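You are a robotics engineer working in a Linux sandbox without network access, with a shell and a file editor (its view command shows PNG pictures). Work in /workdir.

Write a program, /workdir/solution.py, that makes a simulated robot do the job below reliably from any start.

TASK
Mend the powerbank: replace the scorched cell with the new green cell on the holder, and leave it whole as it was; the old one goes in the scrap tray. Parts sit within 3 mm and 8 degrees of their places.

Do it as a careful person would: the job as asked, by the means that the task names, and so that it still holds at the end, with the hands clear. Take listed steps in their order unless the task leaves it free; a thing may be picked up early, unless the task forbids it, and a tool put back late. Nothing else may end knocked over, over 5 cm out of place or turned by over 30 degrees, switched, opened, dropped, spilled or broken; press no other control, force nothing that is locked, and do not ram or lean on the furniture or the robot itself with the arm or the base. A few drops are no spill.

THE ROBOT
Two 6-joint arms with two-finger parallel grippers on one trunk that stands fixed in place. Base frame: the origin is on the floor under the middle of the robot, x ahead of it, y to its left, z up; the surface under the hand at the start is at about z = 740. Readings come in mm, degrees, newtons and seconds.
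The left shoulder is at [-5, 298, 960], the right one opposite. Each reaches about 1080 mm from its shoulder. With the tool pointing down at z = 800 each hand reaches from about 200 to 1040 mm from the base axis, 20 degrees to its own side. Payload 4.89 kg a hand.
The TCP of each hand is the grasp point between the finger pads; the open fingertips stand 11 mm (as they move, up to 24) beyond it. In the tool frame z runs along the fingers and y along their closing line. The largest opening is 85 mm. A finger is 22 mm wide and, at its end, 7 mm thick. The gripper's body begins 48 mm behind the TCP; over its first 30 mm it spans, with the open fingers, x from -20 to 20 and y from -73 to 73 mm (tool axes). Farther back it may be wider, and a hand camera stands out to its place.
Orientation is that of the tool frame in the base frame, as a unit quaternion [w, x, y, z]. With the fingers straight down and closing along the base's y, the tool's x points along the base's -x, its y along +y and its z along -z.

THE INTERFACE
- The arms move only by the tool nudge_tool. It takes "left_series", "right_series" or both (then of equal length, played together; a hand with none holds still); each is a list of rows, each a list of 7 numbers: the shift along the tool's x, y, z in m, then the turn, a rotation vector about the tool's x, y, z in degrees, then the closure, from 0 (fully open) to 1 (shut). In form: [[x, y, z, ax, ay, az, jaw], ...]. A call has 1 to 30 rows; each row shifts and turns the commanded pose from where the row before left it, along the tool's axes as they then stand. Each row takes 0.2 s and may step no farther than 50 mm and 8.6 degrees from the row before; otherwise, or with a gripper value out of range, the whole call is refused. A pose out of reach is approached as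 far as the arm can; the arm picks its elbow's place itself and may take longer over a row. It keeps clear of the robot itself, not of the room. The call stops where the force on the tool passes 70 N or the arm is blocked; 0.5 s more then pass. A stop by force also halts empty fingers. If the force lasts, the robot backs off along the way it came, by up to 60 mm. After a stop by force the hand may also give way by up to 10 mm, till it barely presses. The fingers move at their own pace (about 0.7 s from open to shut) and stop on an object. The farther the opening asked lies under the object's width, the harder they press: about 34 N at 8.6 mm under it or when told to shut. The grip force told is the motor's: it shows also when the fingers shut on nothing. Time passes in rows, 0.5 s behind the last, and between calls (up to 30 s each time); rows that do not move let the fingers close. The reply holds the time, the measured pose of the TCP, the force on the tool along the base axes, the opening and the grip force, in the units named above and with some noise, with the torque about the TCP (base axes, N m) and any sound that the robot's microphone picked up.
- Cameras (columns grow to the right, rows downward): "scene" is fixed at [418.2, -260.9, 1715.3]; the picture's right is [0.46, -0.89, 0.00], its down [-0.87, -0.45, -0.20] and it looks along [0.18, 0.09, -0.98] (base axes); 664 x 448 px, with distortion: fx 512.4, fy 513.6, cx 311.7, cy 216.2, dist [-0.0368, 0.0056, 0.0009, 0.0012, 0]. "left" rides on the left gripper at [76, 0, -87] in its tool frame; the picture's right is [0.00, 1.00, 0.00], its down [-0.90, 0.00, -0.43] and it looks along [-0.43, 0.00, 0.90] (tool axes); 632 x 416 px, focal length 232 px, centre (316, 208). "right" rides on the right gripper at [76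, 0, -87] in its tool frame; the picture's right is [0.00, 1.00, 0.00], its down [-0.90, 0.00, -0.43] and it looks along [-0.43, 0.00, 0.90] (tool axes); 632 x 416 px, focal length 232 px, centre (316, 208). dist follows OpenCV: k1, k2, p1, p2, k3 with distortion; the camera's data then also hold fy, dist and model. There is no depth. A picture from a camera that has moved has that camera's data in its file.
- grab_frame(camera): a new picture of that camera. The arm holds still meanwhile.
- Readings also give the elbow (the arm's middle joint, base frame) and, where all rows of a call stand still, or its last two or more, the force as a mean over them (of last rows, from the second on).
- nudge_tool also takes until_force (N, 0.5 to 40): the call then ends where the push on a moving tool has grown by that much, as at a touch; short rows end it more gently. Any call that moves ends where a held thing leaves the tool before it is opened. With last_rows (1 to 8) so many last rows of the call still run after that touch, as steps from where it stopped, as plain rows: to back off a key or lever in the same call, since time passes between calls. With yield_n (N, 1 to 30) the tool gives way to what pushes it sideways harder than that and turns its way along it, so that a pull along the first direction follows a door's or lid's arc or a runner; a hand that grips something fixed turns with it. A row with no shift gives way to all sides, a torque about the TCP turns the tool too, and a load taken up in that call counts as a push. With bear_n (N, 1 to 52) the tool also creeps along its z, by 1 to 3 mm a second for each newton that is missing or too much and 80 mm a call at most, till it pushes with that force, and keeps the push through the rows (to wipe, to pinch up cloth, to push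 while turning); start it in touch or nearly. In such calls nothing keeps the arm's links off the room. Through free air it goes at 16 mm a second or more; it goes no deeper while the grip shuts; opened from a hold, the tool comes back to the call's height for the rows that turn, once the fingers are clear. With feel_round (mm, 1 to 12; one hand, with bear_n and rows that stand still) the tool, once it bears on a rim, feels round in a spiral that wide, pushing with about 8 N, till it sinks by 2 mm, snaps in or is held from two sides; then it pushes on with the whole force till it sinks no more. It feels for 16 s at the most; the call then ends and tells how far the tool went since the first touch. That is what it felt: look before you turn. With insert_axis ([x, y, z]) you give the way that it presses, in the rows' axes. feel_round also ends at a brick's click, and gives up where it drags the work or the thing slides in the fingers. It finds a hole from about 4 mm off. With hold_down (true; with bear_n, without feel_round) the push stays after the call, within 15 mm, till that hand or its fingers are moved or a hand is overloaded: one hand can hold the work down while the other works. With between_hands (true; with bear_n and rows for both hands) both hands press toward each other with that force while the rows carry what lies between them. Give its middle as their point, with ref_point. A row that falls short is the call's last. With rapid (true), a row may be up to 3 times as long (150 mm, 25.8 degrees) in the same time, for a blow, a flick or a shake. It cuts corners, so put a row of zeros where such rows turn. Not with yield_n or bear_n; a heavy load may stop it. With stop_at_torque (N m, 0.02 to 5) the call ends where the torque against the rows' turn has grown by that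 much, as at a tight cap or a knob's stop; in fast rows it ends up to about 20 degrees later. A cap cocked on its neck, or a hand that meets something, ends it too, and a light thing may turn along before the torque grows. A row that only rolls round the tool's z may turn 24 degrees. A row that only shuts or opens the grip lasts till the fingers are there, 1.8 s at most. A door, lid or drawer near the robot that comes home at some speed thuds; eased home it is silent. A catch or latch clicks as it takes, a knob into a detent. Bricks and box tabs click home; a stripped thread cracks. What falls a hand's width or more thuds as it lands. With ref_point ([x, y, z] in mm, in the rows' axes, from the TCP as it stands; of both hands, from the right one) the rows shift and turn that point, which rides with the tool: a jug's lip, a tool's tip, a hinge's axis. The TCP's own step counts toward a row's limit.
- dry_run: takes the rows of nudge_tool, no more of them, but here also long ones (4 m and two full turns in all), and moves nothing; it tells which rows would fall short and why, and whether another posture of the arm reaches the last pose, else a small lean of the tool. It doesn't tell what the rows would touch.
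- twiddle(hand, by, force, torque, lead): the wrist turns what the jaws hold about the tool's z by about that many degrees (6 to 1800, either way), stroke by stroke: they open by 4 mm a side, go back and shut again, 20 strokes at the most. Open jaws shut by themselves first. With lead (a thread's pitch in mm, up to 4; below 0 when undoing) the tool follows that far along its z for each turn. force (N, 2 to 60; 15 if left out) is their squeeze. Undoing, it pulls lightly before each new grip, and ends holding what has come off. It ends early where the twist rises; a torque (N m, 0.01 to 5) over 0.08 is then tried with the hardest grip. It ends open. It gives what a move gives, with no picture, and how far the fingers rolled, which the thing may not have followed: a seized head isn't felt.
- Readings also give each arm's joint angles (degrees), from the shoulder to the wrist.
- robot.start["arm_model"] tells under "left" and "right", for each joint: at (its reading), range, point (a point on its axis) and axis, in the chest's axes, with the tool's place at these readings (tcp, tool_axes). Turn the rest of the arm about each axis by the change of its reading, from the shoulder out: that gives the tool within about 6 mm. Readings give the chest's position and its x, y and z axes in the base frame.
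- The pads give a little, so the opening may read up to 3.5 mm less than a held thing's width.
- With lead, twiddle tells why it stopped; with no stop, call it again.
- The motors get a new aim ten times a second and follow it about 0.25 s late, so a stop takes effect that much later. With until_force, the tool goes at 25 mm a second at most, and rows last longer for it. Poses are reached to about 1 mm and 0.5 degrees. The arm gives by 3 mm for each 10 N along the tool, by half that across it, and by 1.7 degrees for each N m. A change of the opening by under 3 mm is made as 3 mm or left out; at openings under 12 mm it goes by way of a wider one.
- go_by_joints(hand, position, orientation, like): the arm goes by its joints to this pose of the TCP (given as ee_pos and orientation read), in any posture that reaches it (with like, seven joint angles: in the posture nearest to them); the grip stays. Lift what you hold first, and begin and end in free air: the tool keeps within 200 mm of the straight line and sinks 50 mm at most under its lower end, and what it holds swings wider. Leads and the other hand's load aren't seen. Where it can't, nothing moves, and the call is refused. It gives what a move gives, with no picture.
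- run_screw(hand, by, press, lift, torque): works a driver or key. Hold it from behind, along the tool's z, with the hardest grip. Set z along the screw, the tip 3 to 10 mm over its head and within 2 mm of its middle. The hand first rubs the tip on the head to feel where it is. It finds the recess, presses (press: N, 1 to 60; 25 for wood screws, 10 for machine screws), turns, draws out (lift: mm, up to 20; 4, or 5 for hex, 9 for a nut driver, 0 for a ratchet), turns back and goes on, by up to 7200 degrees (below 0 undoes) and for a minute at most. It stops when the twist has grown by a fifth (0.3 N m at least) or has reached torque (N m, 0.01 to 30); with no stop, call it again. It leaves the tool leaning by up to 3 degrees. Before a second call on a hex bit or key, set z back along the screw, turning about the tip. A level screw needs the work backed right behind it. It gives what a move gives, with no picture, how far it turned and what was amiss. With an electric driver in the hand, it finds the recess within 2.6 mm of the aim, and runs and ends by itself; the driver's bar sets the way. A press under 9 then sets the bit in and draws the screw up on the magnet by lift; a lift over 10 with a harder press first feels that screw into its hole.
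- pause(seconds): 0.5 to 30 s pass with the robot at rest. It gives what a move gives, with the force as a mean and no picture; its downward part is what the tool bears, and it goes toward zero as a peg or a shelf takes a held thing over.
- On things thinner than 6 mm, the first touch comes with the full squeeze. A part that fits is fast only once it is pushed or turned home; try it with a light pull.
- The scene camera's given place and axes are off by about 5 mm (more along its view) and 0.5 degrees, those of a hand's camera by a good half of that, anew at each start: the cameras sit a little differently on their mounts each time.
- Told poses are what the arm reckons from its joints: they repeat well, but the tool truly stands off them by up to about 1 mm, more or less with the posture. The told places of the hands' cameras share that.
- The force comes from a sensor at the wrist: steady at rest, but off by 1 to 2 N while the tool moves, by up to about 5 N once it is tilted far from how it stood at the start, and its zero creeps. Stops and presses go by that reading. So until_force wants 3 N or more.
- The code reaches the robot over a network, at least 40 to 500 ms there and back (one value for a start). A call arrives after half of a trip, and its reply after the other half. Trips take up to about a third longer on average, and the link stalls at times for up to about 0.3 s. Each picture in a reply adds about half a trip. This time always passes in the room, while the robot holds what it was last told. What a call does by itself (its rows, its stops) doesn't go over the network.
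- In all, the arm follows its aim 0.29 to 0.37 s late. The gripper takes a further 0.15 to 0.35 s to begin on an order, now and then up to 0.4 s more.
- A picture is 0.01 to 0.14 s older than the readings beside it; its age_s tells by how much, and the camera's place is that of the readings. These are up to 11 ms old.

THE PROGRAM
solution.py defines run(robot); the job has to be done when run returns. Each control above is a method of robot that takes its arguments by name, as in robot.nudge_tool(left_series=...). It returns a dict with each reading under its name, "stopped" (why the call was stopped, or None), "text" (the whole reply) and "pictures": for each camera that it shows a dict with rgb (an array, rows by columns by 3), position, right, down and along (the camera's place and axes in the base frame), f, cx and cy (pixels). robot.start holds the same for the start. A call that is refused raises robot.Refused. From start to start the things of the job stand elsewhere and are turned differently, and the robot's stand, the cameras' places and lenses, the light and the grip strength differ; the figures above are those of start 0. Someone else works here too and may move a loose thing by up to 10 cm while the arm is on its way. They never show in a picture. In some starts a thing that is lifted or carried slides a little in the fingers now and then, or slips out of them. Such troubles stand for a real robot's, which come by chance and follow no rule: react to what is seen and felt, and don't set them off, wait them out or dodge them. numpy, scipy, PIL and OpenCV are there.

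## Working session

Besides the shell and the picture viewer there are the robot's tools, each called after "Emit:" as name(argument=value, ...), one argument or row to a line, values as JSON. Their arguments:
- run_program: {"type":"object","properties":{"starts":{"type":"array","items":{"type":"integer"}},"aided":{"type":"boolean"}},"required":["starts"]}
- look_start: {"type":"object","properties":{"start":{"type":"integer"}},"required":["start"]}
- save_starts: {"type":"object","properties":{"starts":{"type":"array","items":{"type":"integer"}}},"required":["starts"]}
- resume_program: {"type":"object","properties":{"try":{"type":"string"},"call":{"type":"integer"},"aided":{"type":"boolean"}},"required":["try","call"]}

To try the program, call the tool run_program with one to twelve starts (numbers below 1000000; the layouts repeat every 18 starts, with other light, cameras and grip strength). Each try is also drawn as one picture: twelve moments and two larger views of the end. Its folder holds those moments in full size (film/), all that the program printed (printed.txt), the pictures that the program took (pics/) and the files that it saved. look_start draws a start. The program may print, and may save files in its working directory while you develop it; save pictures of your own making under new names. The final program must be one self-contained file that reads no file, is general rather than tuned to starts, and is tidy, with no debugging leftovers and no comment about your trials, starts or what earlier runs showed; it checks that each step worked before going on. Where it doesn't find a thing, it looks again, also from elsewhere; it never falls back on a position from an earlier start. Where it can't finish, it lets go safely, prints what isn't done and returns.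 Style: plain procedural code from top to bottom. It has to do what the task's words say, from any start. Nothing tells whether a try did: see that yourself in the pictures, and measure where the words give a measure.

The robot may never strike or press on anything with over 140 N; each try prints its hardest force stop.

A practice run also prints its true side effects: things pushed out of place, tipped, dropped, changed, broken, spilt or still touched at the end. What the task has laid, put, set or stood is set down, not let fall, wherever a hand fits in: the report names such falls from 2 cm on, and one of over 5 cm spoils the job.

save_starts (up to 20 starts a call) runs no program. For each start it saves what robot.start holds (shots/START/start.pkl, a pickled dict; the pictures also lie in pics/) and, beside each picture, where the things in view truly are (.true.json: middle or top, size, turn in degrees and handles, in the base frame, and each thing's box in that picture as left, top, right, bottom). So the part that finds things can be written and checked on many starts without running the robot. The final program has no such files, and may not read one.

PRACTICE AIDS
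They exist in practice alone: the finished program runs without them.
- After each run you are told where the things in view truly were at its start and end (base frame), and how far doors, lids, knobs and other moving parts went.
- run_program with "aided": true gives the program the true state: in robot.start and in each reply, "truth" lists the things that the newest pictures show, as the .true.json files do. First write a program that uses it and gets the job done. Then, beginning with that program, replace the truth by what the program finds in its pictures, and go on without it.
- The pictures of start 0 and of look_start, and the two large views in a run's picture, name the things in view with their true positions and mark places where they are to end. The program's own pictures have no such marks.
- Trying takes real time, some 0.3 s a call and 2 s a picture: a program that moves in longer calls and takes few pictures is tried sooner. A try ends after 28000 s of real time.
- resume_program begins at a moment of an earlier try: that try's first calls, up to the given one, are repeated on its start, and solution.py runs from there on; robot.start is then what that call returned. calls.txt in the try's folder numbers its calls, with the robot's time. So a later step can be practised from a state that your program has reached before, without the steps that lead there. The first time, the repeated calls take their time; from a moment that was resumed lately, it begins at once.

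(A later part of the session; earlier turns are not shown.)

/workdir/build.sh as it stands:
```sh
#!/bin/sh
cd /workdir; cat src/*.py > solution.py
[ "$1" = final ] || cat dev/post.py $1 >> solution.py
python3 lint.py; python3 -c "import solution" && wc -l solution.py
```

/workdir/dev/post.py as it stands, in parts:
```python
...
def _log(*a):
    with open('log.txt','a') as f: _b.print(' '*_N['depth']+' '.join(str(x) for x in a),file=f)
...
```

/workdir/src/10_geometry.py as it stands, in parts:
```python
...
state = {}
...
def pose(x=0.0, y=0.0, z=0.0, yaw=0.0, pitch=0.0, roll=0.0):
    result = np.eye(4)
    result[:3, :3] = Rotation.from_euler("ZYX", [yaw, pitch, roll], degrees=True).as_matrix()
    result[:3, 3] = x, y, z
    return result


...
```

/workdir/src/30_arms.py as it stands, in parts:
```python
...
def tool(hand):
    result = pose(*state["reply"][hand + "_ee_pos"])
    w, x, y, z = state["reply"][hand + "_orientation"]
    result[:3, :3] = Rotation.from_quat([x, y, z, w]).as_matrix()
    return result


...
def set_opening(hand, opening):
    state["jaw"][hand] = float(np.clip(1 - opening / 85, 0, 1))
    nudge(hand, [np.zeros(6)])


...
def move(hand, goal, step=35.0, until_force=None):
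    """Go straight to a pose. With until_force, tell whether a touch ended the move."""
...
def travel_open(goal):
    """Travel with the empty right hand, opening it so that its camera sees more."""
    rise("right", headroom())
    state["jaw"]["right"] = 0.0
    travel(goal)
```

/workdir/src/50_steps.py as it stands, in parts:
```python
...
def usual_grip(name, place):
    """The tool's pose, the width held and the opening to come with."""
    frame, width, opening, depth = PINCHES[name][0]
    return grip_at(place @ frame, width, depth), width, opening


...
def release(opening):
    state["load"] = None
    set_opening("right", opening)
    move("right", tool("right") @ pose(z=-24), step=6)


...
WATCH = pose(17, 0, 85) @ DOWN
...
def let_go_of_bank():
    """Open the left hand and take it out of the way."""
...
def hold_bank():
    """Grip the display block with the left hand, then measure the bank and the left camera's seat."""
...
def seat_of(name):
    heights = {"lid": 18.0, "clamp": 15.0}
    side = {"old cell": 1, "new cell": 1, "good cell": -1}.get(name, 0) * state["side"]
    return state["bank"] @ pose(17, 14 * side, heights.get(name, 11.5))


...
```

Emit:
run_program(
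  starts=[361,364,367,368,370,372,373,376,2004],
  aided=true,
)

```text
start 361: the program crashed; ended at 78 s after 53 calls; force stops 0; side effects: bank is still touched; picture: runs/031_start361/film.png
truly, at the start (base frame, mm): powerbank middle [697.0, -29.0, 755.0], turned -77.0 degrees; green cell middle [630.0, -196.0, 749.0], turned 11.0 degrees; powerbank lid middle [700.0, -45.0, 758.0], turned -77.0 degrees; scrap tray top [807.0, -205.0, 743.0], turned 129.0 degrees; holder middle [638.0, -381.0, 747.0], turned -78.0 degrees; black charger box middle [655.0, 140.0, 753.0], turned -96.0 degrees; brown mailer right front ear middle [576.0, 319.0, 741.0], turned to -0.0 degrees (shut 90.0, open 0.0); brown mailer right inner wall middle [665.0, 241.0, 741.0], turned to 0.0 degrees (shut 90.0, open 0.0); brown mailer right wall top middle [665.0, 275.0, 741.0], turned to 0.0 degrees (shut 90.0, open 0.0); brown mailer right outer wall middle [665.0, 310.0, 741.0], turned to -0.0 degrees (shut 90.0, open 0.0); orange cable box middle [775.0, 140.0, 749.0], turned -96.0 degrees; brown mailer front wall middle [575.0, 440.0, 741.0], turned to 0.0 degrees (shut 90.0, open 0.0); brown mailer right back ear middle [754.0, 319.0, 741.0], turned to -0.0 degrees (shut 90.0, open 0.0); scrap tray middle [807.0, -205.0, 754.0], turned -51.0 degrees; brown mailer middle [665.0, 440.0, 741.0], turned -90.0 degrees
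truly, at the end (base frame, mm): powerbank middle [698.0, -27.0, 755.0], turned -45.0 degrees; green cell middle [630.0, -196.0, 749.0], turned 11.0 degrees; powerbank lid middle [710.0, -39.0, 758.0], turned -45.0 degrees; scrap tray top [807.0, -205.0, 743.0], turned 129.0 degrees; black charger box middle [655.0, 140.0, 753.0], turned -96.0 degrees; orange cable box middle [775.0, 140.0, 749.0], turned -96.0 degrees; scrap tray middle [807.0, -205.0, 754.0], turned -51.0 degrees; brown mailer right inner wall middle [665.0, 241.0, 741.0], turned to 0.0 degrees (shut 90.0, open 0.0); brown mailer right wall top middle [665.0, 275.0, 741.0], turned to 0.0 degrees (shut 90.0, open 0.0); brown mailer right outer wall middle [665.0, 310.0, 741.0], turned to -0.0 degrees (shut 90.0, open 0.0); brown mailer right front ear middle [576.0, 319.0, 741.0], turned to -0.0 degrees (shut 90.0, open 0.0); brown mailer right back ear middle [754.0, 319.0, 741.0], turned to -0.0 degrees (shut 90.0, open 0.0); holder middle [638.0, -381.0, 747.0], turned -78.0 degrees; brown mailer right lid wing middle [845.0, 330.0, 741.0], turned to 0.0 degrees (shut 90.0, open 0.0); powerbank leaflet middle [1063.0, -210.0, 873.0], turned -88.0 degrees; brown mailer middle [665.0, 440.0, 741.0], turned -90.0 degrees
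truly, parts that move: brown mailer right front ear turns from 90 (shut) to 0 (open) degrees: -0 at the start, -0 to -0 on the way, -0 at the end; brown mailer right inner wall turns from 90 (shut) to 0 (open) degrees: 0 at the start, 0 to 0 on the way, 0 at the end; brown mailer right wall top turns from 90 (shut) to 0 (open) degrees: 0 at the start, 0 to 0 on the way, 0 at the end; brown mailer right outer wall turns from 90 (shut) to 0 (open) degrees: -0 at the start, -0 to -0 on the way, -0 at the end; brown mailer front wall turns from 90 (shut) to 0 (open) degrees: 0 at the start, 0 to 0 on the way, 0 at the end; brown mailer right back ear turns from 90 (shut) to 0 (open) degrees: -0 at the start, -0 to -0 on the way, -0 at the end; brown mailer left front ear turns from 90 (shut) to 0 (open) degrees: -0 at the start, -0 to -0 on the way, -0 at the end; brown mailer right lid wing turns from 90 (shut) to 0 (open) degrees: 0 at the start, 0 to 0 on the way, 0 at the end
Traceback (most recent call last):
  File "solution.py", line 1615, in run
    try: _run(_Robot(robot))
         ~~~~^^^^^^^^^^^^^^^
  File "solution.py", line 1550, in run
    persist(*steps[0][1:])
    ~~~~~~~^^^^^^^^^^^^^^^
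  File "solution.py", line 1598, in g
    try: r=f(*a,**k)
           ~^^^^^^^^
  File "solution.py", line 1521, in persist
    step(*arguments)
    ~~~~^^^^^^^^^^^^
  File "solution.py", line 1340, in take_off
    if sits(bank_views(), name):
            ~~~~~~~~~~^^
  File "solution.py", line 1296, in bank_views
    remember_bank(on_table(refine(views, name, state["bank"], CREEP, reaches=(6, 4, 3, 2))))
                           ~~~~~~^^^^^^^^^^^^^^^^^^^^^^^^^^^^^^^^^^^^^^^^^^^^^^^^^^^^^^^^^
  File "solution.py", line 1611, in refine
    if sys._getframe(1).f_code.co_name not in('search','fit','<listcomp>') and sys._getframe(1).f_code.co_name!='in_hand': _log('~ refine',name,_f(views),'d',_six(inverse(guess)@r),'like',*['%.2f'%likeness(v,name,r) for v in views])
                                                                                                                                                                                                     ~~~~~~~~^^^^^^^^^^
  File "solution.py", line 374, in likeness
    fringe = view["masks"][MAIN_COLOUR[name]][window][(gap > 1.5) & (gap < 5)]
                           ~~~~~~~~~~~^^^^^^
KeyError: 'case'

start 364: the program crashed; ended at 71 s after 53 calls; force stops 0; side effects: bank is still touched; picture: runs/031_start364/film.png
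truly, at the start (base frame, mm): powerbank middle [788.0, -145.0, 755.0], turned -128.0 degrees; green cell middle [625.0, -452.0, 749.0], turned -79.0 degrees; powerbank lid middle [777.0, -158.0, 758.0], turned -128.0 degrees; scrap tray top [807.0, -380.0, 743.0], turned 104.0 degrees; black charger box middle [655.0, 140.0, 753.0], turned -96.0 degrees; orange cable box middle [775.0, 140.0, 749.0], turned -96.0 degrees; brown mailer right inner wall middle [665.0, 241.0, 741.0], turned to 0.0 degrees (shut 90.0, open 0.0); brown mailer right wall top middle [665.0, 275.0, 741.0], turned to 0.0 degrees (shut 90.0, open 0.0); brown mailer right outer wall middle [665.0, 310.0, 741.0], turned to -0.0 degrees (shut 90.0, open 0.0); holder middle [611.0, -277.0, 747.0], turned -85.0 degrees; brown mailer right front ear middle [576.0, 319.0, 741.0], turned to -0.0 degrees (shut 90.0, open 0.0); brown mailer right back ear middle [754.0, 319.0, 741.0], turned to -0.0 degrees (shut 90.0, open 0.0); brown mailer right lid wing middle [845.0, 330.0, 741.0], turned to 0.0 degrees (shut 90.0, open 0.0)
truly, at the end (base frame, mm): powerbank middle [788.0, -145.0, 755.0], turned -105.0 degrees; powerbank lid middle [784.0, -162.0, 758.0], turned -105.0 degrees; scrap tray top [807.0, -380.0, 743.0], turned 104.0 degrees; holder middle [611.0, -277.0, 747.0], turned -85.0 degrees; orange cable box middle [775.0, 140.0, 749.0], turned -96.0 degrees; scrap tray middle [807.0, -380.0, 754.0], turned -76.0 degrees; black charger box middle [655.0, 140.0, 753.0], turned -96.0 degrees; powerbank leaflet middle [1050.0, -260.0, 873.0], turned -97.0 degrees; brown mailer right inner wall middle [665.0, 241.0, 741.0], turned to 0.0 degrees (shut 90.0, open 0.0); brown mailer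 right wall top middle [665.0, 275.0, 741.0], turned to 0.0 degrees (shut 90.0, open 0.0); brown mailer right back ear middle [754.0, 319.0, 741.0], turned to -0.0 degrees (shut 90.0, open 0.0); brown mailer right outer wall middle [665.0, 310.0, 741.0], turned to -0.0 degrees (shut 90.0, open 0.0)
truly, parts that move: brown mailer right inner wall turns from 90 (shut) to 0 (open) degrees: 0 at the start, 0 to 0 on the way, 0 at the end; brown mailer right wall top turns from 90 (shut) to 0 (open) degrees: 0 at the start, 0 to 0 on the way, 0 at the end; brown mailer right outer wall turns from 90 (shut) to 0 (open) degrees: -0 at the start, -0 to -0 on the way, -0 at the end; brown mailer right front ear turns from 90 (shut) to 0 (open) degrees: -0 at the start, -0 to -0 on the way, -0 at the end; brown mailer right back ear turns from 90 (shut) to 0 (open) degrees: -0 at the start, -0 to -0 on the way, -0 at the end; brown mailer right lid wing turns from 90 (shut) to 0 (open) degrees: 0 at the start, 0 to 0 on the way, 0 at the end; brown mailer front wall turns from 90 (shut) to 0 (open) degrees: 0 at the start, 0 to 0 on the way, 0 at the end; brown mailer back wall turns from 90 (shut) to 0 (open) degrees: -0 at the start, -0 to -0 on the way, -0 at the end
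Traceback (most recent call last):
  File "solution.py", line 1615, in run
    try: _run(_Robot(robot))
         ~~~~^^^^^^^^^^^^^^^
  File "solution.py", line 1550, in run
    persist(*steps[0][1:])
    ~~~~~~~^^^^^^^^^^^^^^^
  File "solution.py", line 1598, in g
    try: r=f(*a,**k)
           ~^^^^^^^^
  File "solution.py", line 1521, in persist
    step(*arguments)
    ~~~~^^^^^^^^^^^^
  File "solution.py", line 1340, in take_off
    if sits(bank_views(), name):
            ~~~~~~~~~~^^
  File "solution.py", line 1296, in bank_views
    remember_bank(on_table(refine(views, name, state["bank"], CREEP, reaches=(6, 4, 3, 2))))
                           ~~~~~~^^^^^^^^^^^^^^^^^^^^^^^^^^^^^^^^^^^^^^^^^^^^^^^^^^^^^^^^^
  File "solution.py", line 1611, in refine
    if sys._getframe(1).f_code.co_name not in('search','fit','<listcomp>') and sys._getframe(1).f_code.co_name!='in_hand': _log('~ refine',name,_f(views),'d',_six(inverse(guess)@r),'like',*['%.2f'%likeness(v,name,r) for v in views])
                                                                                                                                                                                                     ~~~~~~~~^^^^^^^^^^
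  File "solution.py", line 374, in likeness
    fringe = view["masks"][MAIN_COLOUR[name]][window][(gap > 1.5) & (gap < 5)]
                           ~~~~~~~~~~~^^^^^^
KeyError: 'case'

start 367: the program crashed; ended at 72 s after 53 calls; force stops 0; side effects: bank is still touched; picture: runs/031_start367/film.png
truly, at the start (base frame, mm): powerbank middle [576.0, -111.0, 755.0], turned -157.0 degrees; green cell middle [417.0, -186.0, 749.0], turned -98.0 degrees; powerbank lid middle [560.0, -118.0, 758.0], turned -157.0 degrees; scrap tray top [663.0, -376.0, 743.0], turned 99.0 degrees; scrap tray middle [663.0, -376.0, 754.0], turned -81.0 degrees; black charger box middle [505.0, 140.0, 753.0], turned -96.0 degrees; orange cable box middle [625.0, 140.0, 749.0], turned -96.0 degrees; holder middle [473.0, -365.0, 747.0], turned -72.0 degrees; brown mailer right inner wall middle [515.0, 241.0, 741.0], turned to 0.0 degrees (shut 90.0, open 0.0); brown mailer right wall top middle [515.0, 275.0, 741.0], turned to 0.0 degrees (shut 90.0, open 0.0); brown mailer right outer wall middle [515.0, 310.0, 741.0], turned to -0.0 degrees (shut 90.0, open 0.0); brown mailer right back ear middle [604.0, 319.0, 741.0], turned to -0.0 degrees (shut 90.0, open 0.0); powerbank leaflet middle [852.0, -181.0, 873.0], turned -87.0 degrees; brown mailer right front ear middle [426.0, 319.0, 741.0], turned to -0.0 degrees (shut 90.0, open 0.0); brown mailer right lid wing middle [695.0, 330.0, 741.0], turned to 0.0 degrees (shut 90.0, open 0.0)
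truly, at the end (base frame, mm): powerbank middle [575.0, -111.0, 755.0], turned -120.0 degrees; green cell middle [417.0, -186.0, 749.0], turned -98.0 degrees; powerbank lid middle [567.0, -126.0, 758.0], turned -120.0 degrees; scrap tray top [663.0, -376.0, 743.0], turned 99.0 degrees; orange cable box middle [625.0, 140.0, 749.0], turned -96.0 degrees; black charger box middle [505.0, 140.0, 753.0], turned -96.0 degrees; holder middle [473.0, -365.0, 747.0], turned -72.0 degrees; powerbank leaflet middle [852.0, -181.0, 873.0], turned -87.0 degrees; scrap tray middle [663.0, -376.0, 754.0], turned -81.0 degrees; brown mailer right inner wall middle [515.0, 241.0, 741.0], turned to 0.0 degrees (shut 90.0, open 0.0); brown mailer right wall top middle [515.0, 275.0, 741.0], turned to 0.0 degrees (shut 90.0, open 0.0); brown mailer right back ear middle [604.0, 319.0, 741.0], turned to -0.0 degrees (shut 90.0, open 0.0); brown mailer right outer wall middle [515.0, 310.0, 741.0], turned to -0.0 degrees (shut 90.0, open 0.0); brown mailer right lid wing middle [695.0, 330.0, 741.0], turned to 0.0 degrees (shut 90.0, open 0.0); brown mailer right front ear middle [426.0, 319.0, 741.0], turned to -0.0 degrees (shut 90.0, open 0.0)
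truly, parts that move: brown mailer right inner wall turns from 90 (shut) to 0 (open) degrees: 0 at the start, 0 to 0 on the way, 0 at the end; brown mailer right wall top turns from 90 (shut) to 0 (open) degrees: 0 at the start, 0 to 0 on the way, 0 at the end; brown mailer right outer wall turns from 90 (shut) to 0 (open) degrees: -0 at the start, -0 to -0 on the way, -0 at the end; brown mailer right back ear turns from 90 (shut) to 0 (open) degrees: -0 at the start, -0 to -0 on the way, -0 at the end; brown mailer right front ear turns from 90 (shut) to 0 (open) degrees: -0 at the start, -0 to -0 on the way, -0 at the end; brown mailer right lid wing turns from 90 (shut) to 0 (open) degrees: 0 at the start, 0 to 0 on the way, 0 at the end; brown mailer front wall turns from 90 (shut) to 0 (open) degrees: 0 at the start, 0 to 0 on the way, 0 at the end
Traceback (most recent call last):
  File "solution.py", line 1615, in run
    try: _run(_Robot(robot))
         ~~~~^^^^^^^^^^^^^^^
  File "solution.py", line 1550, in run
    persist(*steps[0][1:])
    ~~~~~~~^^^^^^^^^^^^^^^
  File "solution.py", line 1598, in g
    try: r=f(*a,**k)
           ~^^^^^^^^
  File "solution.py", line 1521, in persist
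    step(*arguments)
    ~~~~^^^^^^^^^^^^
  File "solution.py", line 1340, in take_off
    if sits(bank_views(), name):
            ~~~~~~~~~~^^
  File "solution.py", line 1296, in bank_views
    remember_bank(on_table(refine(views, name, state["bank"], CREEP, reaches=(6, 4, 3, 2))))
                           ~~~~~~^^^^^^^^^^^^^^^^^^^^^^^^^^^^^^^^^^^^^^^^^^^^^^^^^^^^^^^^^
  File "solution.py", line 1611, in refine
    if sys._getframe(1).f_code.co_name not in('search','fit','<listcomp>') and sys._getframe(1).f_code.co_name!='in_hand': _log('~ refine',name,_f(views),'d',_six(inverse(guess)@r),'like',*['%.2f'%likeness(v,name,r) for v in views])
                                                                                                                                                                                                     ~~~~~~~~^^^^^^^^^^
  File "solution.py", line 374, in likeness
    fringe = view["masks"][MAIN_COLOUR[name]][window][(gap > 1.5) & (gap < 5)]
                           ~~~~~~~~~~~^^^^^^
KeyError: 'case'

start 368: the program crashed; ended at 71 s after 53 calls; force stops 0; side effects: bank is still touched; picture: runs/031_start368/film.png
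truly, at the start (base frame, mm): powerbank middle [804.0, -223.0, 755.0], turned -117.0 degrees; green cell middle [624.0, -152.0, 749.0], turned -81.0 degrees; powerbank lid middle [796.0, -238.0, 758.0], turned -117.0 degrees; scrap tray top [789.0, -405.0, 743.0], turned 77.0 degrees; holder middle [596.0, -401.0, 747.0], turned -67.0 degrees; black charger box middle [655.0, 90.0, 753.0], turned -96.0 degrees; brown mailer right inner wall middle [665.0, 191.0, 741.0], turned to 0.0 degrees (shut 90.0, open 0.0); brown mailer right wall top middle [665.0, 225.0, 741.0], turned to 0.0 degrees (shut 90.0, open 0.0); orange cable box middle [775.0, 90.0, 749.0], turned -96.0 degrees; brown mailer right front ear middle [576.0, 269.0, 741.0], turned to -0.0 degrees (shut 90.0, open 0.0); brown mailer right outer wall middle [665.0, 260.0, 741.0], turned to -0.0 degrees (shut 90.0, open 0.0); scrap tray middle [789.0, -405.0, 754.0], turned -103.0 degrees; brown mailer right back ear middle [754.0, 269.0, 741.0], turned to -0.0 degrees (shut 90.0, open 0.0); brown mailer front wall middle [575.0, 390.0, 741.0], turned to 0.0 degrees (shut 90.0, open 0.0)
truly, at the end (base frame, mm): powerbank middle [802.0, -223.0, 755.0], turned -99.0 degrees; green cell middle [624.0, -152.0, 749.0], turned -81.0 degrees; powerbank lid middle [800.0, -240.0, 758.0], turned -99.0 degrees; scrap tray top [789.0, -405.0, 743.0], turned 77.0 degrees; scrap tray middle [789.0, -405.0, 754.0], turned -103.0 degrees; powerbank leaflet middle [1026.0, -171.0, 873.0], turned -76.0 degrees; holder middle [596.0, -401.0, 747.0], turned -67.0 degrees; black charger box middle [655.0, 90.0, 753.0], turned -96.0 degrees; brown mailer right inner wall middle [665.0, 191.0, 741.0], turned to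 0.0 degrees (shut 90.0, open 0.0); brown mailer right wall top middle [665.0, 225.0, 741.0], turned to 0.0 degrees (shut 90.0, open 0.0); brown mailer right back ear middle [754.0, 269.0, 741.0], turned to -0.0 degrees (shut 90.0, open 0.0)
truly, parts that move: brown mailer right inner wall turns from 90 (shut) to 0 (open) degrees: 0 at the start, 0 to 0 on the way, 0 at the end; brown mailer right wall top turns from 90 (shut) to 0 (open) degrees: 0 at the start, 0 to 0 on the way, 0 at the end; brown mailer right front ear turns from 90 (shut) to 0 (open) degrees: -0 at the start, -0 to -0 on the way, -0 at the end; brown mailer right outer wall turns from 90 (shut) to 0 (open) degrees: -0 at the start, -0 to -0 on the way, -0 at the end; brown mailer right back ear turns from 90 (shut) to 0 (open) degrees: -0 at the start, -0 to -0 on the way, -0 at the end; brown mailer front wall turns from 90 (shut) to 0 (open) degrees: 0 at the start, 0 to 0 on the way, 0 at the end; brown mailer left front ear turns from 90 (shut) to 0 (open) degrees: -0 at the start, -0 to -0 on the way, -0 at the end; brown mailer back wall turns from 90 (shut) to 0 (open) degrees: -0 at the start, -0 to -0 on the way, -0 at the end
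Traceback (most recent call last):
  File "solution.py", line 1615, in run
    try: _run(_Robot(robot))
         ~~~~^^^^^^^^^^^^^^^
  File "solution.py", line 1550, in run
    persist(*steps[0][1:])
    ~~~~~~~^^^^^^^^^^^^^^^
  File "solution.py", line 1598, in g
    try: r=f(*a,**k)
           ~^^^^^^^^
  File "solution.py", line 1521, in persist
    step(*arguments)
    ~~~~^^^^^^^^^^^^
  File "solution.py", line 1340, in take_off
    if sits(bank_views(), name):
            ~~~~~~~~~~^^
  File "solution.py", line 1296, in bank_views
    remember_bank(on_table(refine(views, name, state["bank"], CREEP, reaches=(6, 4, 3, 2))))
                           ~~~~~~^^^^^^^^^^^^^^^^^^^^^^^^^^^^^^^^^^^^^^^^^^^^^^^^^^^^^^^^^
  File "solution.py", line 1611, in refine
    if sys._getframe(1).f_code.co_name not in('search','fit','<listcomp>') and sys._getframe(1).f_code.co_name!='in_hand': _log('~ refine',name,_f(views),'d',_six(inverse(guess)@r),'like',*['%.2f'%likeness(v,name,r) for v in views])
                                                                                                                                                                                                     ~~~~~~~~^^^^^^^^^^
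  File "solution.py", line 374, in likeness
    fringe = view["masks"][MAIN_COLOUR[name]][window][(gap > 1.5) & (gap < 5)]
                           ~~~~~~~~~~~^^^^^^
KeyError: 'case'

start 370: the program crashed; ended at 96 s after 53 calls; force stops 0; side effects: bank is still touched; picture: runs/031_start370/film.png
truly, at the start (base frame, mm): powerbank middle [837.0, -13.0, 755.0], turned -27.0 degrees; green cell middle [637.0, -313.0, 749.0], turned -156.0 degrees; powerbank lid middle [852.0, -20.0, 758.0], turned -27.0 degrees; scrap tray top [755.0, -180.0, 743.0], turned 97.0 degrees; black charger box middle [705.0, 140.0, 753.0], turned -96.0 degrees; brown mailer right inner wall middle [715.0, 241.0, 741.0], turned to 0.0 degrees (shut 90.0, open 0.0); brown mailer right wall top middle [715.0, 275.0, 741.0], turned to 0.0 degrees (shut 90.0, open 0.0); brown mailer right front ear middle [626.0, 319.0, 741.0], turned to -0.0 degrees (shut 90.0, open 0.0); brown mailer right outer wall middle [715.0, 310.0, 741.0], turned to -0.0 degrees (shut 90.0, open 0.0); orange cable box middle [825.0, 140.0, 749.0], turned -96.0 degrees; brown mailer right back ear middle [804.0, 319.0, 741.0], turned to -0.0 degrees (shut 90.0, open 0.0); scrap tray middle [755.0, -180.0, 754.0], turned -83.0 degrees; brown mailer front wall middle [625.0, 440.0, 741.0], turned to 0.0 degrees (shut 90.0, open 0.0); brown mailer middle [715.0, 440.0, 741.0], turned -90.0 degrees; holder middle [725.0, -398.0, 747.0], turned -103.0 degrees; brown mailer right lid wing middle [895.0, 330.0, 741.0], turned to 0.0 degrees (shut 90.0, open 0.0)
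truly, at the end (base frame, mm): powerbank middle [855.0, -54.0, 755.0], turned -44.0 degrees; green cell middle [637.0, -313.0, 749.0], turned -156.0 degrees; powerbank lid middle [867.0, -66.0, 758.0], turned -44.0 degrees; scrap tray top [755.0, -180.0, 743.0], turned 97.0 degrees; orange cable box middle [825.0, 140.0, 749.0], turned -96.0 degrees; scrap tray middle [755.0, -180.0, 754.0], turned -83.0 degrees; black charger box middle [705.0, 140.0, 753.0], turned -96.0 degrees; powerbank leaflet middle [1090.0, -211.0, 873.0], turned -104.0 degrees; brown mailer right inner wall middle [715.0, 241.0, 741.0], turned to 0.0 degrees (shut 90.0, open 0.0); brown mailer right back ear middle [804.0, 319.0, 741.0], turned to -0.0 degrees (shut 90.0, open 0.0); holder middle [725.0, -398.0, 747.0], turned -103.0 degrees
truly, parts that move: brown mailer right inner wall turns from 90 (shut) to 0 (open) degrees: 0 at the start, 0 to 0 on the way, 0 at the end; brown mailer right wall top turns from 90 (shut) to 0 (open) degrees: 0 at the start, 0 to 0 on the way, 0 at the end; brown mailer right front ear turns from 90 (shut) to 0 (open) degrees: -0 at the start, -0 to -0 on the way, -0 at the end; brown mailer right outer wall turns from 90 (shut) to 0 (open) degrees: -0 at the start, -0 to -0 on the way, -0 at the end; brown mailer right back ear turns from 90 (shut) to 0 (open) degrees: -0 at the start, -0 to -0 on the way, -0 at the end; brown mailer front wall turns from 90 (shut) to 0 (open) degrees: 0 at the start, 0 to 0 on the way, 0 at the end; brown mailer right lid wing turns from 90 (shut) to 0 (open) degrees: 0 at the start, 0 to 0 on the way, 0 at the end; brown mailer left front ear turns from 90 (shut) to 0 (open) degrees: -0 at the start, -0 to -0 on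 the way, -0 at the end
Traceback (most recent call last):
  File "solution.py", line 1615, in run
    try: _run(_Robot(robot))
         ~~~~^^^^^^^^^^^^^^^
  File "solution.py", line 1550, in run
    persist(*steps[0][1:])
    ~~~~~~~^^^^^^^^^^^^^^^
  File "solution.py", line 1598, in g
    try: r=f(*a,**k)
           ~^^^^^^^^
  File "solution.py", line 1521, in persist
    step(*arguments)
    ~~~~^^^^^^^^^^^^
  File "solution.py", line 1340, in take_off
    if sits(bank_views(), name):
            ~~~~~~~~~~^^
  File "solution.py", line 1296, in bank_views
    remember_bank(on_table(refine(views, name, state["bank"], CREEP, reaches=(6, 4, 3, 2))))
                           ~~~~~~^^^^^^^^^^^^^^^^^^^^^^^^^^^^^^^^^^^^^^^^^^^^^^^^^^^^^^^^^
  File "solution.py", line 1611, in refine
    if sys._getframe(1).f_code.co_name not in('search','fit','<listcomp>') and sys._getframe(1).f_code.co_name!='in_hand': _log('~ refine',name,_f(views),'d',_six(inverse(guess)@r),'like',*['%.2f'%likeness(v,name,r) for v in views])
                                                                                                                                                                                                     ~~~~~~~~^^^^^^^^^^
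  File "solution.py", line 374, in likeness
    fringe = view["masks"][MAIN_COLOUR[name]][window][(gap > 1.5) & (gap < 5)]
                           ~~~~~~~~~~~^^^^^^
KeyError: 'case'

start 372: the program crashed; ended at 78 s after 53 calls; force stops 0; side effects: bank is still touched; picture: runs/031_start372/film.png
truly, at the start (base frame, mm): powerbank middle [651.0, -98.0, 755.0], turned -154.0 degrees; green cell middle [656.0, -388.0, 749.0], turned -163.0 degrees; powerbank lid middle [635.0, -105.0, 758.0], turned -154.0 degrees; scrap tray top [771.0, -301.0, 743.0], turned -91.0 degrees; black charger box middle [655.0, 140.0, 753.0], turned -96.0 degrees; orange cable box middle [775.0, 140.0, 749.0], turned -96.0 degrees; brown mailer right inner wall middle [665.0, 241.0, 741.0], turned to 0.0 degrees (shut 90.0, open 0.0); brown mailer right wall top middle [665.0, 275.0, 741.0], turned to 0.0 degrees (shut 90.0, open 0.0); holder middle [641.0, -289.0, 747.0], turned -86.0 degrees; brown mailer right outer wall middle [665.0, 310.0, 741.0], turned to -0.0 degrees (shut 90.0, open 0.0); brown mailer right front ear middle [576.0, 319.0, 741.0], turned to -0.0 degrees (shut 90.0, open 0.0); brown mailer right back ear middle [754.0, 319.0, 741.0], turned to -0.0 degrees (shut 90.0, open 0.0); powerbank leaflet middle [983.0, -106.0, 873.0], turned -85.0 degrees; brown mailer right lid wing middle [845.0, 330.0, 741.0], turned to 0.0 degrees (shut 90.0, open 0.0)
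truly, at the end (base frame, mm): powerbank middle [650.0, -98.0, 755.0], turned -135.0 degrees; green cell middle [656.0, -388.0, 749.0], turned -163.0 degrees; powerbank lid middle [638.0, -110.0, 758.0], turned -135.0 degrees; scrap tray top [771.0, -301.0, 743.0], turned -91.0 degrees; holder middle [641.0, -289.0, 747.0], turned -86.0 degrees; black charger box middle [655.0, 140.0, 753.0], turned -96.0 degrees; orange cable box middle [775.0, 140.0, 749.0], turned -96.0 degrees; scrap tray middle [771.0, -301.0, 754.0], turned 89.0 degrees; powerbank leaflet middle [983.0, -106.0, 873.0], turned -85.0 degrees; brown mailer right inner wall middle [665.0, 241.0, 741.0], turned to 0.0 degrees (shut 90.0, open 0.0); brown mailer right wall top middle [665.0, 275.0, 741.0], turned to 0.0 degrees (shut 90.0, open 0.0); brown mailer right outer wall middle [665.0, 310.0, 741.0], turned to -0.0 degrees (shut 90.0, open 0.0); brown mailer right back ear middle [754.0, 319.0, 741.0], turned to -0.0 degrees (shut 90.0, open 0.0); brown mailer right front ear middle [576.0, 319.0, 741.0], turned to -0.0 degrees (shut 90.0, open 0.0); brown mailer right lid wing middle [845.0, 330.0, 741.0], turned to 0.0 degrees (shut 90.0, open 0.0)
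truly, parts that move: brown mailer right inner wall turns from 90 (shut) to 0 (open) degrees: 0 at the start, 0 to 0 on the way, 0 at the end; brown mailer right wall top turns from 90 (shut) to 0 (open) degrees: 0 at the start, 0 to 0 on the way, 0 at the end; brown mailer right outer wall turns from 90 (shut) to 0 (open) degrees: -0 at the start, -0 to -0 on the way, -0 at the end; brown mailer right front ear turns from 90 (shut) to 0 (open) degrees: -0 at the start, -0 to -0 on the way, -0 at the end; brown mailer right back ear turns from 90 (shut) to 0 (open) degrees: -0 at the start, -0 to -0 on the way, -0 at the end; brown mailer right lid wing turns from 90 (shut) to 0 (open) degrees: 0 at the start, 0 to 0 on the way, 0 at the end; brown mailer front wall turns from 90 (shut) to 0 (open) degrees: 0 at the start, 0 to 0 on the way, 0 at the end; brown mailer left front ear turns from 90 (shut) to 0 (open) degrees: -0 at the start, -0 to -0 on the way, -0 at the end
Traceback (most recent call last):
  File "solution.py", line 1615, in run
    try: _run(_Robot(robot))
         ~~~~^^^^^^^^^^^^^^^
  File "solution.py", line 1550, in run
    persist(*steps[0][1:])
    ~~~~~~~^^^^^^^^^^^^^^^
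  File "solution.py", line 1598, in g
    try: r=f(*a,**k)
           ~^^^^^^^^
  File "solution.py", line 1521, in persist
    step(*arguments)
    ~~~~^^^^^^^^^^^^
  File "solution.py", line 1340, in take_off
    if sits(bank_views(), name):
            ~~~~~~~~~~^^
  File "solution.py", line 1296, in bank_views
    remember_bank(on_table(refine(views, name, state["bank"], CREEP, reaches=(6, 4, 3, 2))))
                           ~~~~~~^^^^^^^^^^^^^^^^^^^^^^^^^^^^^^^^^^^^^^^^^^^^^^^^^^^^^^^^^
  File "solution.py", line 1611, in refine
    if sys._getframe(1).f_code.co_name not in('search','fit','<listcomp>') and sys._getframe(1).f_code.co_name!='in_hand': _log('~ refine',name,_f(views),'d',_six(inverse(guess)@r),'like',*['%.2f'%likeness(v,name,r) for v in views])
                                                                                                                                                                                                     ~~~~~~~~^^^^^^^^^^
  File "solution.py", line 374, in likeness
    fringe = view["masks"][MAIN_COLOUR[name]][window][(gap > 1.5) & (gap < 5)]
                           ~~~~~~~~~~~^^^^^^
KeyError: 'case'

start 373: the program crashed; ended at 48 s after 37 calls; force stops 0; side effects: bank is still touched; picture: runs/031_start373/film.png
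truly, at the start (base frame, mm): powerbank middle [799.0, -94.0, 755.0], turned -111.0 degrees; green cell middle [730.0, -280.0, 749.0], turned -91.0 degrees; powerbank lid middle [793.0, -110.0, 758.0], turned -111.0 degrees; scrap tray top [626.0, -117.0, 743.0], turned 61.0 degrees; holder middle [624.0, -381.0, 747.0], turned -57.0 degrees; black charger box middle [655.0, 140.0, 753.0], turned -96.0 degrees; brown mailer right inner wall middle [665.0, 241.0, 741.0], turned to 0.0 degrees (shut 90.0, open 0.0); scrap tray middle [626.0, -117.0, 754.0], turned -119.0 degrees; brown mailer right wall top middle [665.0, 275.0, 741.0], turned to 0.0 degrees (shut 90.0, open 0.0); orange cable box middle [775.0, 140.0, 749.0], turned -96.0 degrees; brown mailer right outer wall middle [665.0, 310.0, 741.0], turned to -0.0 degrees (shut 90.0, open 0.0); brown mailer right front ear middle [576.0, 319.0, 741.0], turned to -0.0 degrees (shut 90.0, open 0.0); brown mailer right back ear middle [754.0, 319.0, 741.0], turned to -0.0 degrees (shut 90.0, open 0.0)
truly, at the end (base frame, mm): powerbank middle [799.0, -95.0, 755.0], turned -111.0 degrees; green cell middle [730.0, -280.0, 749.0], turned -91.0 degrees; powerbank lid middle [793.0, -110.0, 758.0], turned -111.0 degrees; scrap tray top [626.0, -117.0, 743.0], turned 61.0 degrees; scrap tray middle [626.0, -117.0, 754.0], turned -119.0 degrees; orange cable box middle [775.0, 140.0, 749.0], turned -96.0 degrees; black charger box middle [655.0, 140.0, 753.0], turned -96.0 degrees; powerbank leaflet middle [1054.0, -231.0, 873.0], turned -94.0 degrees; brown mailer right inner wall middle [665.0, 241.0, 741.0], turned to 0.0 degrees (shut 90.0, open 0.0); holder middle [624.0, -381.0, 747.0], turned -57.0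 degrees; brown mailer right wall top middle [665.0, 275.0, 741.0], turned to 0.0 degrees (shut 90.0, open 0.0)
truly, parts that move: brown mailer right inner wall turns from 90 (shut) to 0 (open) degrees: 0 at the start, 0 to 0 on the way, 0 at the end; brown mailer right wall top turns from 90 (shut) to 0 (open) degrees: 0 at the start, 0 to 0 on the way, 0 at the end; brown mailer right outer wall turns from 90 (shut) to 0 (open) degrees: -0 at the start, -0 to -0 on the way, -0 at the end; brown mailer right front ear turns from 90 (shut) to 0 (open) degrees: -0 at the start, -0 to -0 on the way, -0 at the end; brown mailer right back ear turns from 90 (shut) to 0 (open) degrees: -0 at the start, -0 to -0 on the way, -0 at the end; brown mailer front wall turns from 90 (shut) to 0 (open) degrees: 0 at the start, 0 to 0 on the way, 0 at the end; brown mailer left front ear turns from 90 (shut) to 0 (open) degrees: -0 at the start, -0 to -0 on the way, -0 at the end; brown mailer right lid wing turns from 90 (shut) to 0 (open) degrees: 0 at the start, 0 to 0 on the way, 0 at the end
Traceback (most recent call last):
  File "solution.py", line 1615, in run
    try: _run(_Robot(robot))
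         ~~~~^^^^^^^^^^^^^^^
  File "solution.py", line 1550, in run
    persist(*steps[0][1:])
    ~~~~~~~^^^^^^^^^^^^^^^
  File "solution.py", line 1598, in g
    try: r=f(*a,**k)
           ~^^^^^^^^
  File "solution.py", line 1521, in persist
    step(*arguments)
    ~~~~^^^^^^^^^^^^
  File "solution.py", line 1340, in take_off
    if sits(bank_views(), name):
            ~~~~~~~~~~^^
  File "solution.py", line 1296, in bank_views
    remember_bank(on_table(refine(views, name, state["bank"], CREEP, reaches=(6, 4, 3, 2))))
                           ~~~~~~^^^^^^^^^^^^^^^^^^^^^^^^^^^^^^^^^^^^^^^^^^^^^^^^^^^^^^^^^
  File "solution.py", line 1611, in refine
    if sys._getframe(1).f_code.co_name not in('search','fit','<listcomp>') and sys._getframe(1).f_code.co_name!='in_hand': _log('~ refine',name,_f(views),'d',_six(inverse(guess)@r),'like',*['%.2f'%likeness(v,name,r) for v in views])
                                                                                                                                                                                                     ~~~~~~~~^^^^^^^^^^
  File "solution.py", line 374, in likeness
    fringe = view["masks"][MAIN_COLOUR[name]][window][(gap > 1.5) & (gap < 5)]
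                           ~~~~~~~~~~~^^^^^^
KeyError: 'case'

start 376: the program crashed; ended at 68 s after 53 calls; force stops 0; side effects: bank is still touched; picture: runs/031_start376/film.png
truly, at the start (base frame, mm): powerbank middle [710.0, -166.0, 755.0], turned -109.0 degrees; green cell middle [715.0, -414.0, 749.0], turned -144.0 degrees; powerbank lid middle [704.0, -182.0, 758.0], turned -109.0 degrees; scrap tray top [513.0, -226.0, 743.0], turned 149.0 degrees; black charger box middle [555.0, 40.0, 753.0], turned -96.0 degrees; orange cable box middle [675.0, 40.0, 749.0], turned -96.0 degrees; brown mailer right inner wall middle [565.0, 141.0, 741.0], turned to 0.0 degrees (shut 90.0, open 0.0); brown mailer right wall top middle [565.0, 175.0, 741.0], turned to 0.0 degrees (shut 90.0, open 0.0); brown mailer right outer wall middle [565.0, 210.0, 741.0], turned to -0.0 degrees (shut 90.0, open 0.0); brown mailer right back ear middle [654.0, 219.0, 741.0], turned to -0.0 degrees (shut 90.0, open 0.0); brown mailer right front ear middle [476.0, 219.0, 741.0], turned to -0.0 degrees (shut 90.0, open 0.0); holder middle [488.0, -428.0, 747.0], turned -108.0 degrees; brown mailer right lid wing middle [745.0, 230.0, 741.0], turned to 0.0 degrees (shut 90.0, open 0.0); brown mailer middle [565.0, 340.0, 741.0], turned -90.0 degrees; brown mailer back wall middle [656.0, 340.0, 741.0], turned to -0.0 degrees (shut 90.0, open 0.0); brown mailer front wall middle [475.0, 340.0, 741.0], turned to 0.0 degrees (shut 90.0, open 0.0)
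truly, at the end (base frame, mm): powerbank middle [694.0, -164.0, 755.0], turned -110.0 degrees; green cell middle [715.0, -414.0, 749.0], turned -144.0 degrees; powerbank lid middle [688.0, -180.0, 758.0], turned -110.0 degrees; scrap tray top [513.0, -226.0, 743.0], turned 149.0 degrees; orange cable box middle [675.0, 40.0, 749.0], turned -96.0 degrees; scrap tray middle [513.0, -226.0, 754.0], turned -31.0 degrees; powerbank leaflet middle [874.0, -295.0, 873.0], turned -90.0 degrees; black charger box middle [555.0, 40.0, 753.0], turned -96.0 degrees; brown mailer right inner wall middle [565.0, 141.0, 741.0], turned to 0.0 degrees (shut 90.0, open 0.0); brown mailer right wall top middle [565.0, 175.0, 741.0], turned to 0.0 degrees (shut 90.0, open 0.0); holder middle [488.0, -428.0, 747.0], turned -108.0 degrees; brown mailer right back ear middle [654.0, 219.0, 741.0], turned to -0.0 degrees (shut 90.0, open 0.0); brown mailer right lid wing middle [745.0, 230.0, 741.0], turned to 0.0 degrees (shut 90.0, open 0.0); brown mailer right outer wall middle [565.0, 210.0, 741.0], turned to -0.0 degrees (shut 90.0, open 0.0); brown mailer right front ear middle [476.0, 219.0, 741.0], turned to -0.0 degrees (shut 90.0, open 0.0)
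truly, parts that move: brown mailer right inner wall turns from 90 (shut) to 0 (open) degrees: 0 at the start, 0 to 0 on the way, 0 at the end; brown mailer right wall top turns from 90 (shut) to 0 (open) degrees: 0 at the start, 0 to 0 on the way, 0 at the end; brown mailer right outer wall turns from 90 (shut) to 0 (open) degrees: -0 at the start, -0 to -0 on the way, -0 at the end; brown mailer right back ear turns from 90 (shut) to 0 (open) degrees: -0 at the start, -0 to -0 on the way, -0 at the end; brown mailer right front ear turns from 90 (shut) to 0 (open) degrees: -0 at the start, -0 to -0 on the way, -0 at the end; brown mailer right lid wing turns from 90 (shut) to 0 (open) degrees: 0 at the start, 0 to 0 on the way, 0 at the end; brown mailer back wall turns from 90 (shut) to 0 (open) degrees: -0 at the start, -0 to -0 on the way, -0 at the end; brown mailer front wall turns from 90 (shut) to 0 (open) degrees: 0 at the start, 0 to 0 on the way, 0 at the end
Traceback (most recent call last):
  File "solution.py", line 1615, in run
    try: _run(_Robot(robot))
         ~~~~^^^^^^^^^^^^^^^
  File "solution.py", line 1550, in run
    persist(*steps[0][1:])
    ~~~~~~~^^^^^^^^^^^^^^^
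  File "solution.py", line 1598, in g
    try: r=f(*a,**k)
           ~^^^^^^^^
  File "solution.py", line 1521, in persist
    step(*arguments)
    ~~~~^^^^^^^^^^^^
  File "solution.py", line 1340, in take_off
    if sits(bank_views(), name):
            ~~~~~~~~~~^^
  File "solution.py", line 1296, in bank_views
    remember_bank(on_table(refine(views, name, state["bank"], CREEP, reaches=(6, 4, 3, 2))))
                           ~~~~~~^^^^^^^^^^^^^^^^^^^^^^^^^^^^^^^^^^^^^^^^^^^^^^^^^^^^^^^^^
  File "solution.py", line 1611, in refine
    if sys._getframe(1).f_code.co_name not in('search','fit','<listcomp>') and sys._getframe(1).f_code.co_name!='in_hand': _log('~ refine',name,_f(views),'d',_six(inverse(guess)@r),'like',*['%.2f'%likeness(v,name,r) for v in views])
                                                                                                                                                                                                     ~~~~~~~~^^^^^^^^^^
  File "solution.py", line 374, in likeness
    fringe = view["masks"][MAIN_COLOUR[name]][window][(gap > 1.5) & (gap < 5)]
                           ~~~~~~~~~~~^^^^^^
KeyError: 'case'

start 2004: the program crashed; ended at 49 s after 37 calls; force stops 0; side effects: bank is still touched; picture: runs/031_start2004/film.png
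truly, at the start (base frame, mm): powerbank middle [774.0, -103.0, 755.0], turned -71.0 degrees; green cell middle [635.0, -294.0, 749.0], turned 102.0 degrees; powerbank lid middle [779.0, -119.0, 758.0], turned -71.0 degrees; scrap tray top [843.0, -277.0, 743.0], turned 13.0 degrees; black charger box middle [705.0, 140.0, 753.0], turned -96.0 degrees; brown mailer right inner wall middle [715.0, 241.0, 741.0], turned to 0.0 degrees (shut 90.0, open 0.0); brown mailer right wall top middle [715.0, 275.0, 741.0], turned to 0.0 degrees (shut 90.0, open 0.0); brown mailer right front ear middle [626.0, 319.0, 741.0], turned to -0.0 degrees (shut 90.0, open 0.0); brown mailer right outer wall middle [715.0, 310.0, 741.0], turned to -0.0 degrees (shut 90.0, open 0.0); orange cable box middle [825.0, 140.0, 749.0], turned -96.0 degrees; brown mailer right back ear middle [804.0, 319.0, 741.0], turned to -0.0 degrees (shut 90.0, open 0.0); brown mailer front wall middle [625.0, 440.0, 741.0], turned to 0.0 degrees (shut 90.0, open 0.0); brown mailer middle [715.0, 440.0, 741.0], turned -90.0 degrees; brown mailer right lid wing middle [895.0, 330.0, 741.0], turned to 0.0 degrees (shut 90.0, open 0.0); brown mailer back wall middle [806.0, 440.0, 741.0], turned to -0.0 degrees (shut 90.0, open 0.0); brown mailer lid middle [894.0, 440.0, 741.0], turned to -0.0 degrees (shut 90.0, open 0.0)
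truly, at the end (base frame, mm): powerbank middle [774.0, -104.0, 755.0], turned -71.0 degrees; green cell middle [635.0, -294.0, 749.0], turned 102.0 degrees; powerbank lid middle [779.0, -120.0, 758.0], turned -71.0 degrees; scrap tray top [843.0, -277.0, 743.0], turned 13.0 degrees; scrap tray middle [843.0, -277.0, 754.0], turned -167.0 degrees; black charger box middle [705.0, 140.0, 753.0], turned -96.0 degrees; orange cable box middle [825.0, 140.0, 749.0], turned -96.0 degrees; powerbank leaflet middle [1052.0, -180.0, 873.0], turned -90.0 degrees; holder middle [803.0, -429.0, 747.0], turned -86.0 degrees; brown mailer right back ear middle [804.0, 319.0, 741.0], turned to -0.0 degrees (shut 90.0, open 0.0); brown mailer right front ear middle [626.0, 319.0, 741.0], turned to -0.0 degrees (shut 90.0, open 0.0); brown mailer right lid wing middle [895.0, 330.0, 741.0], turned to 0.0 degrees (shut 90.0, open 0.0)
truly, parts that move: brown mailer right inner wall turns from 90 (shut) to 0 (open) degrees: 0 at the start, 0 to 0 on the way, 0 at the end; brown mailer right wall top turns from 90 (shut) to 0 (open) degrees: 0 at the start, 0 to 0 on the way, 0 at the end; brown mailer right front ear turns from 90 (shut) to 0 (open) degrees: -0 at the start, -0 to -0 on the way, -0 at the end; brown mailer right outer wall turns from 90 (shut) to 0 (open) degrees: -0 at the start, -0 to -0 on the way, -0 at the end; brown mailer right back ear turns from 90 (shut) to 0 (open) degrees: -0 at the start, -0 to -0 on the way, -0 at the end; brown mailer front wall turns from 90 (shut) to 0 (open) degrees: 0 at the start, 0 to 0 on the way, 0 at the end; brown mailer right lid wing turns from 90 (shut) to 0 (open) degrees: 0 at the start, 0 to 0 on the way, 0 at the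 end; brown mailer back wall turns from 90 (shut) to 0 (open) degrees: -0 at the start, -0 to -0 on the way, -0 at the end
Traceback (most recent call last):
  File "solution.py", line 1615, in run
    try: _run(_Robot(robot))
         ~~~~^^^^^^^^^^^^^^^
  File "solution.py", line 1550, in run
    persist(*steps[0][1:])
    ~~~~~~~^^^^^^^^^^^^^^^
  File "solution.py", line 1598, in g
    try: r=f(*a,**k)
           ~^^^^^^^^
  File "solution.py", line 1521, in persist
    step(*arguments)
    ~~~~^^^^^^^^^^^^
  File "solution.py", line 1340, in take_off
    if sits(bank_views(), name):
            ~~~~~~~~~~^^
  File "solution.py", line 1296, in bank_views
    remember_bank(on_table(refine(views, name, state["bank"], CREEP, reaches=(6, 4, 3, 2))))
                           ~~~~~~^^^^^^^^^^^^^^^^^^^^^^^^^^^^^^^^^^^^^^^^^^^^^^^^^^^^^^^^^
  File "solution.py", line 1611, in refine
    if sys._getframe(1).f_code.co_name not in('search','fit','<listcomp>') and sys._getframe(1).f_code.co_name!='in_hand': _log('~ refine',name,_f(views),'d',_six(inverse(guess)@r),'like',*['%.2f'%likeness(v,name,r) for v in views])
                                                                                                                                                                                                     ~~~~~~~~^^^^^^^^^^
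  File "solution.py", line 374, in likeness
    fringe = view["masks"][MAIN_COLOUR[name]][window][(gap > 1.5) & (gap < 5)]
                           ~~~~~~~~~~~^^^^^^
KeyError: 'case'
```

```bash
cd /workdir && echo "MAIN_COLOUR['case']=BLACK" >> dev/post.py && ./build.sh && for f in runs/031_start3*/log.txt; do grep -m1 "> pick_up bank" $f | cut -c1-130; grep -A18 "> shift_bank" $f | grep -E "#[0-9]+ [0-9.]+ r" | grep -B1 -E " w (59|60)" | awk '{printf "%s z%s F%s %s| ", $1,$6,$13,$17} END{if(NR)print ""}' ; done | sed 's/\]//g; s/  */ /g' | cut -c1-200; grep -h "refine case" runs/031*/log.txt
```

```text
1627 solution.py
 > pick_up bank (696.6 -27.4 740.0 -77.6 0.0 0.0) G(687.0 16.6 764.7 -77.6 0.0 -0.0) w60 o76 c6 5
#28 z764.5 F0.8 | #29 z764.5 F0.9 | #30 z768.5 F-2.3 | #31 z769.8 F-1.7 | #32 z764.7 F-1.4 stopped| 
 > pick_up bank (788.0 -144.2 740.0 -128.4 0.0 0.0) G(815.9 -108.9 764.7 -128.4 0.0 0.0) w60 o76 c4 5
#28 z764.8 F0.5 | #29 z764.8 F0.5 | #30 z769.4 F-2.5 | #31 z769.3 F-1.6 | #32 z765.0 F-1.5 stopped| 
 > pick_up bank (576.0 -111.0 740.0 -157.0 0.0 0.0) G(617.4 -93.4 764.7 -157.0 0.0 -0.0) w60 o76 c6 5
#28 z764.3 F0.4 | #29 z764.4 F0.8 | #30 z768.4 F-2.2 | #31 z769.6 F-2.0 | #32 z764.5 F-1.7 stopped| 
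 > pick_up bank (802.6 -222.9 740.0 -117.5 0.0 0.0) G(823.4 -183.0 764.7 -117.5 0.0 -0.0) w60 o76 c4 5
#28 z764.8 F1.0 | #29 z764.8 F0.6 | #30 z769.2 F-1.8 | #31 z770.4 F-2.0 | #32 z765.1 F-1.0 stopped| 
 > pick_up bank (835.5 -14.5 740.0 -27.0 0.0 0.0) G(795.4 6.0 764.7 -27.0 0.0 -0.0) w60 o76 c5 5
#28 z764.0 F0.5 | #29 z764.5 F0.8 | #30 z768.9 F-2.0 | #31 z769.9 F-1.9 | #32 z764.5 F-1.1 stopped| 
 > pick_up bank (650.9 -97.5 740.0 -154.1 0.0 0.0) G(691.3 -77.8 764.7 -154.1 0.0 -0.0) w60 o76 c4 5
#28 z764.7 F0.3 | #29 z764.8 F0.2 | #30 z768.9 F-2.3 | #31 z770.0 F-1.9 | #32 z764.9 F-1.4 stopped| 
 > pick_up bank (711.1 -167.0 740.0 -109.3 0.0 0.0) G(726.0 -124.5 764.7 -109.3 0.0 0.0) w60 o76 c3 5
#28 z764.7 F-0.8 | #29 z765.1 F-0.5 | #30 z769.7 F-3.1 | #31 z770.4 F-2.8 | #32 z765.2 F-2.2 stopped| 
```

```bash
cd /workdir && cat > dev/pop.py <<'E'

# ======== DEV: popped lid, weak pinch ========
_P={'take':1,'back':1}
def _pop(turn):
    hold_bank(); travel_open(state['bank']@WATCH)
    g,w,o=usual_grip('lid',seat_of('lid'))
    set_opening('right',o); move('right',g,step=6); set_opening('right',0)
    _log('INJECT pop')
    try: move('right',pose(z=8)@tool('right'),step=1.5)
    finally:
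        move('right',tool('right')@pose(x=3*bool(turn),yaw=turn),step=1)
        release(o); let_go_of_bank()
_take=take_off
def take_off(name):
    if _P.pop('take',0): _pop(5)
    _take(name)
_back=put_bank_back
def put_bank_back():
    if _P.pop('back',0): _pop(0)
    _back()
_ph=press_home
def press_home():
    return False if state['load'] else _ph()
E
./build.sh dev/pop.py
```

```text
1650 solution.py
```

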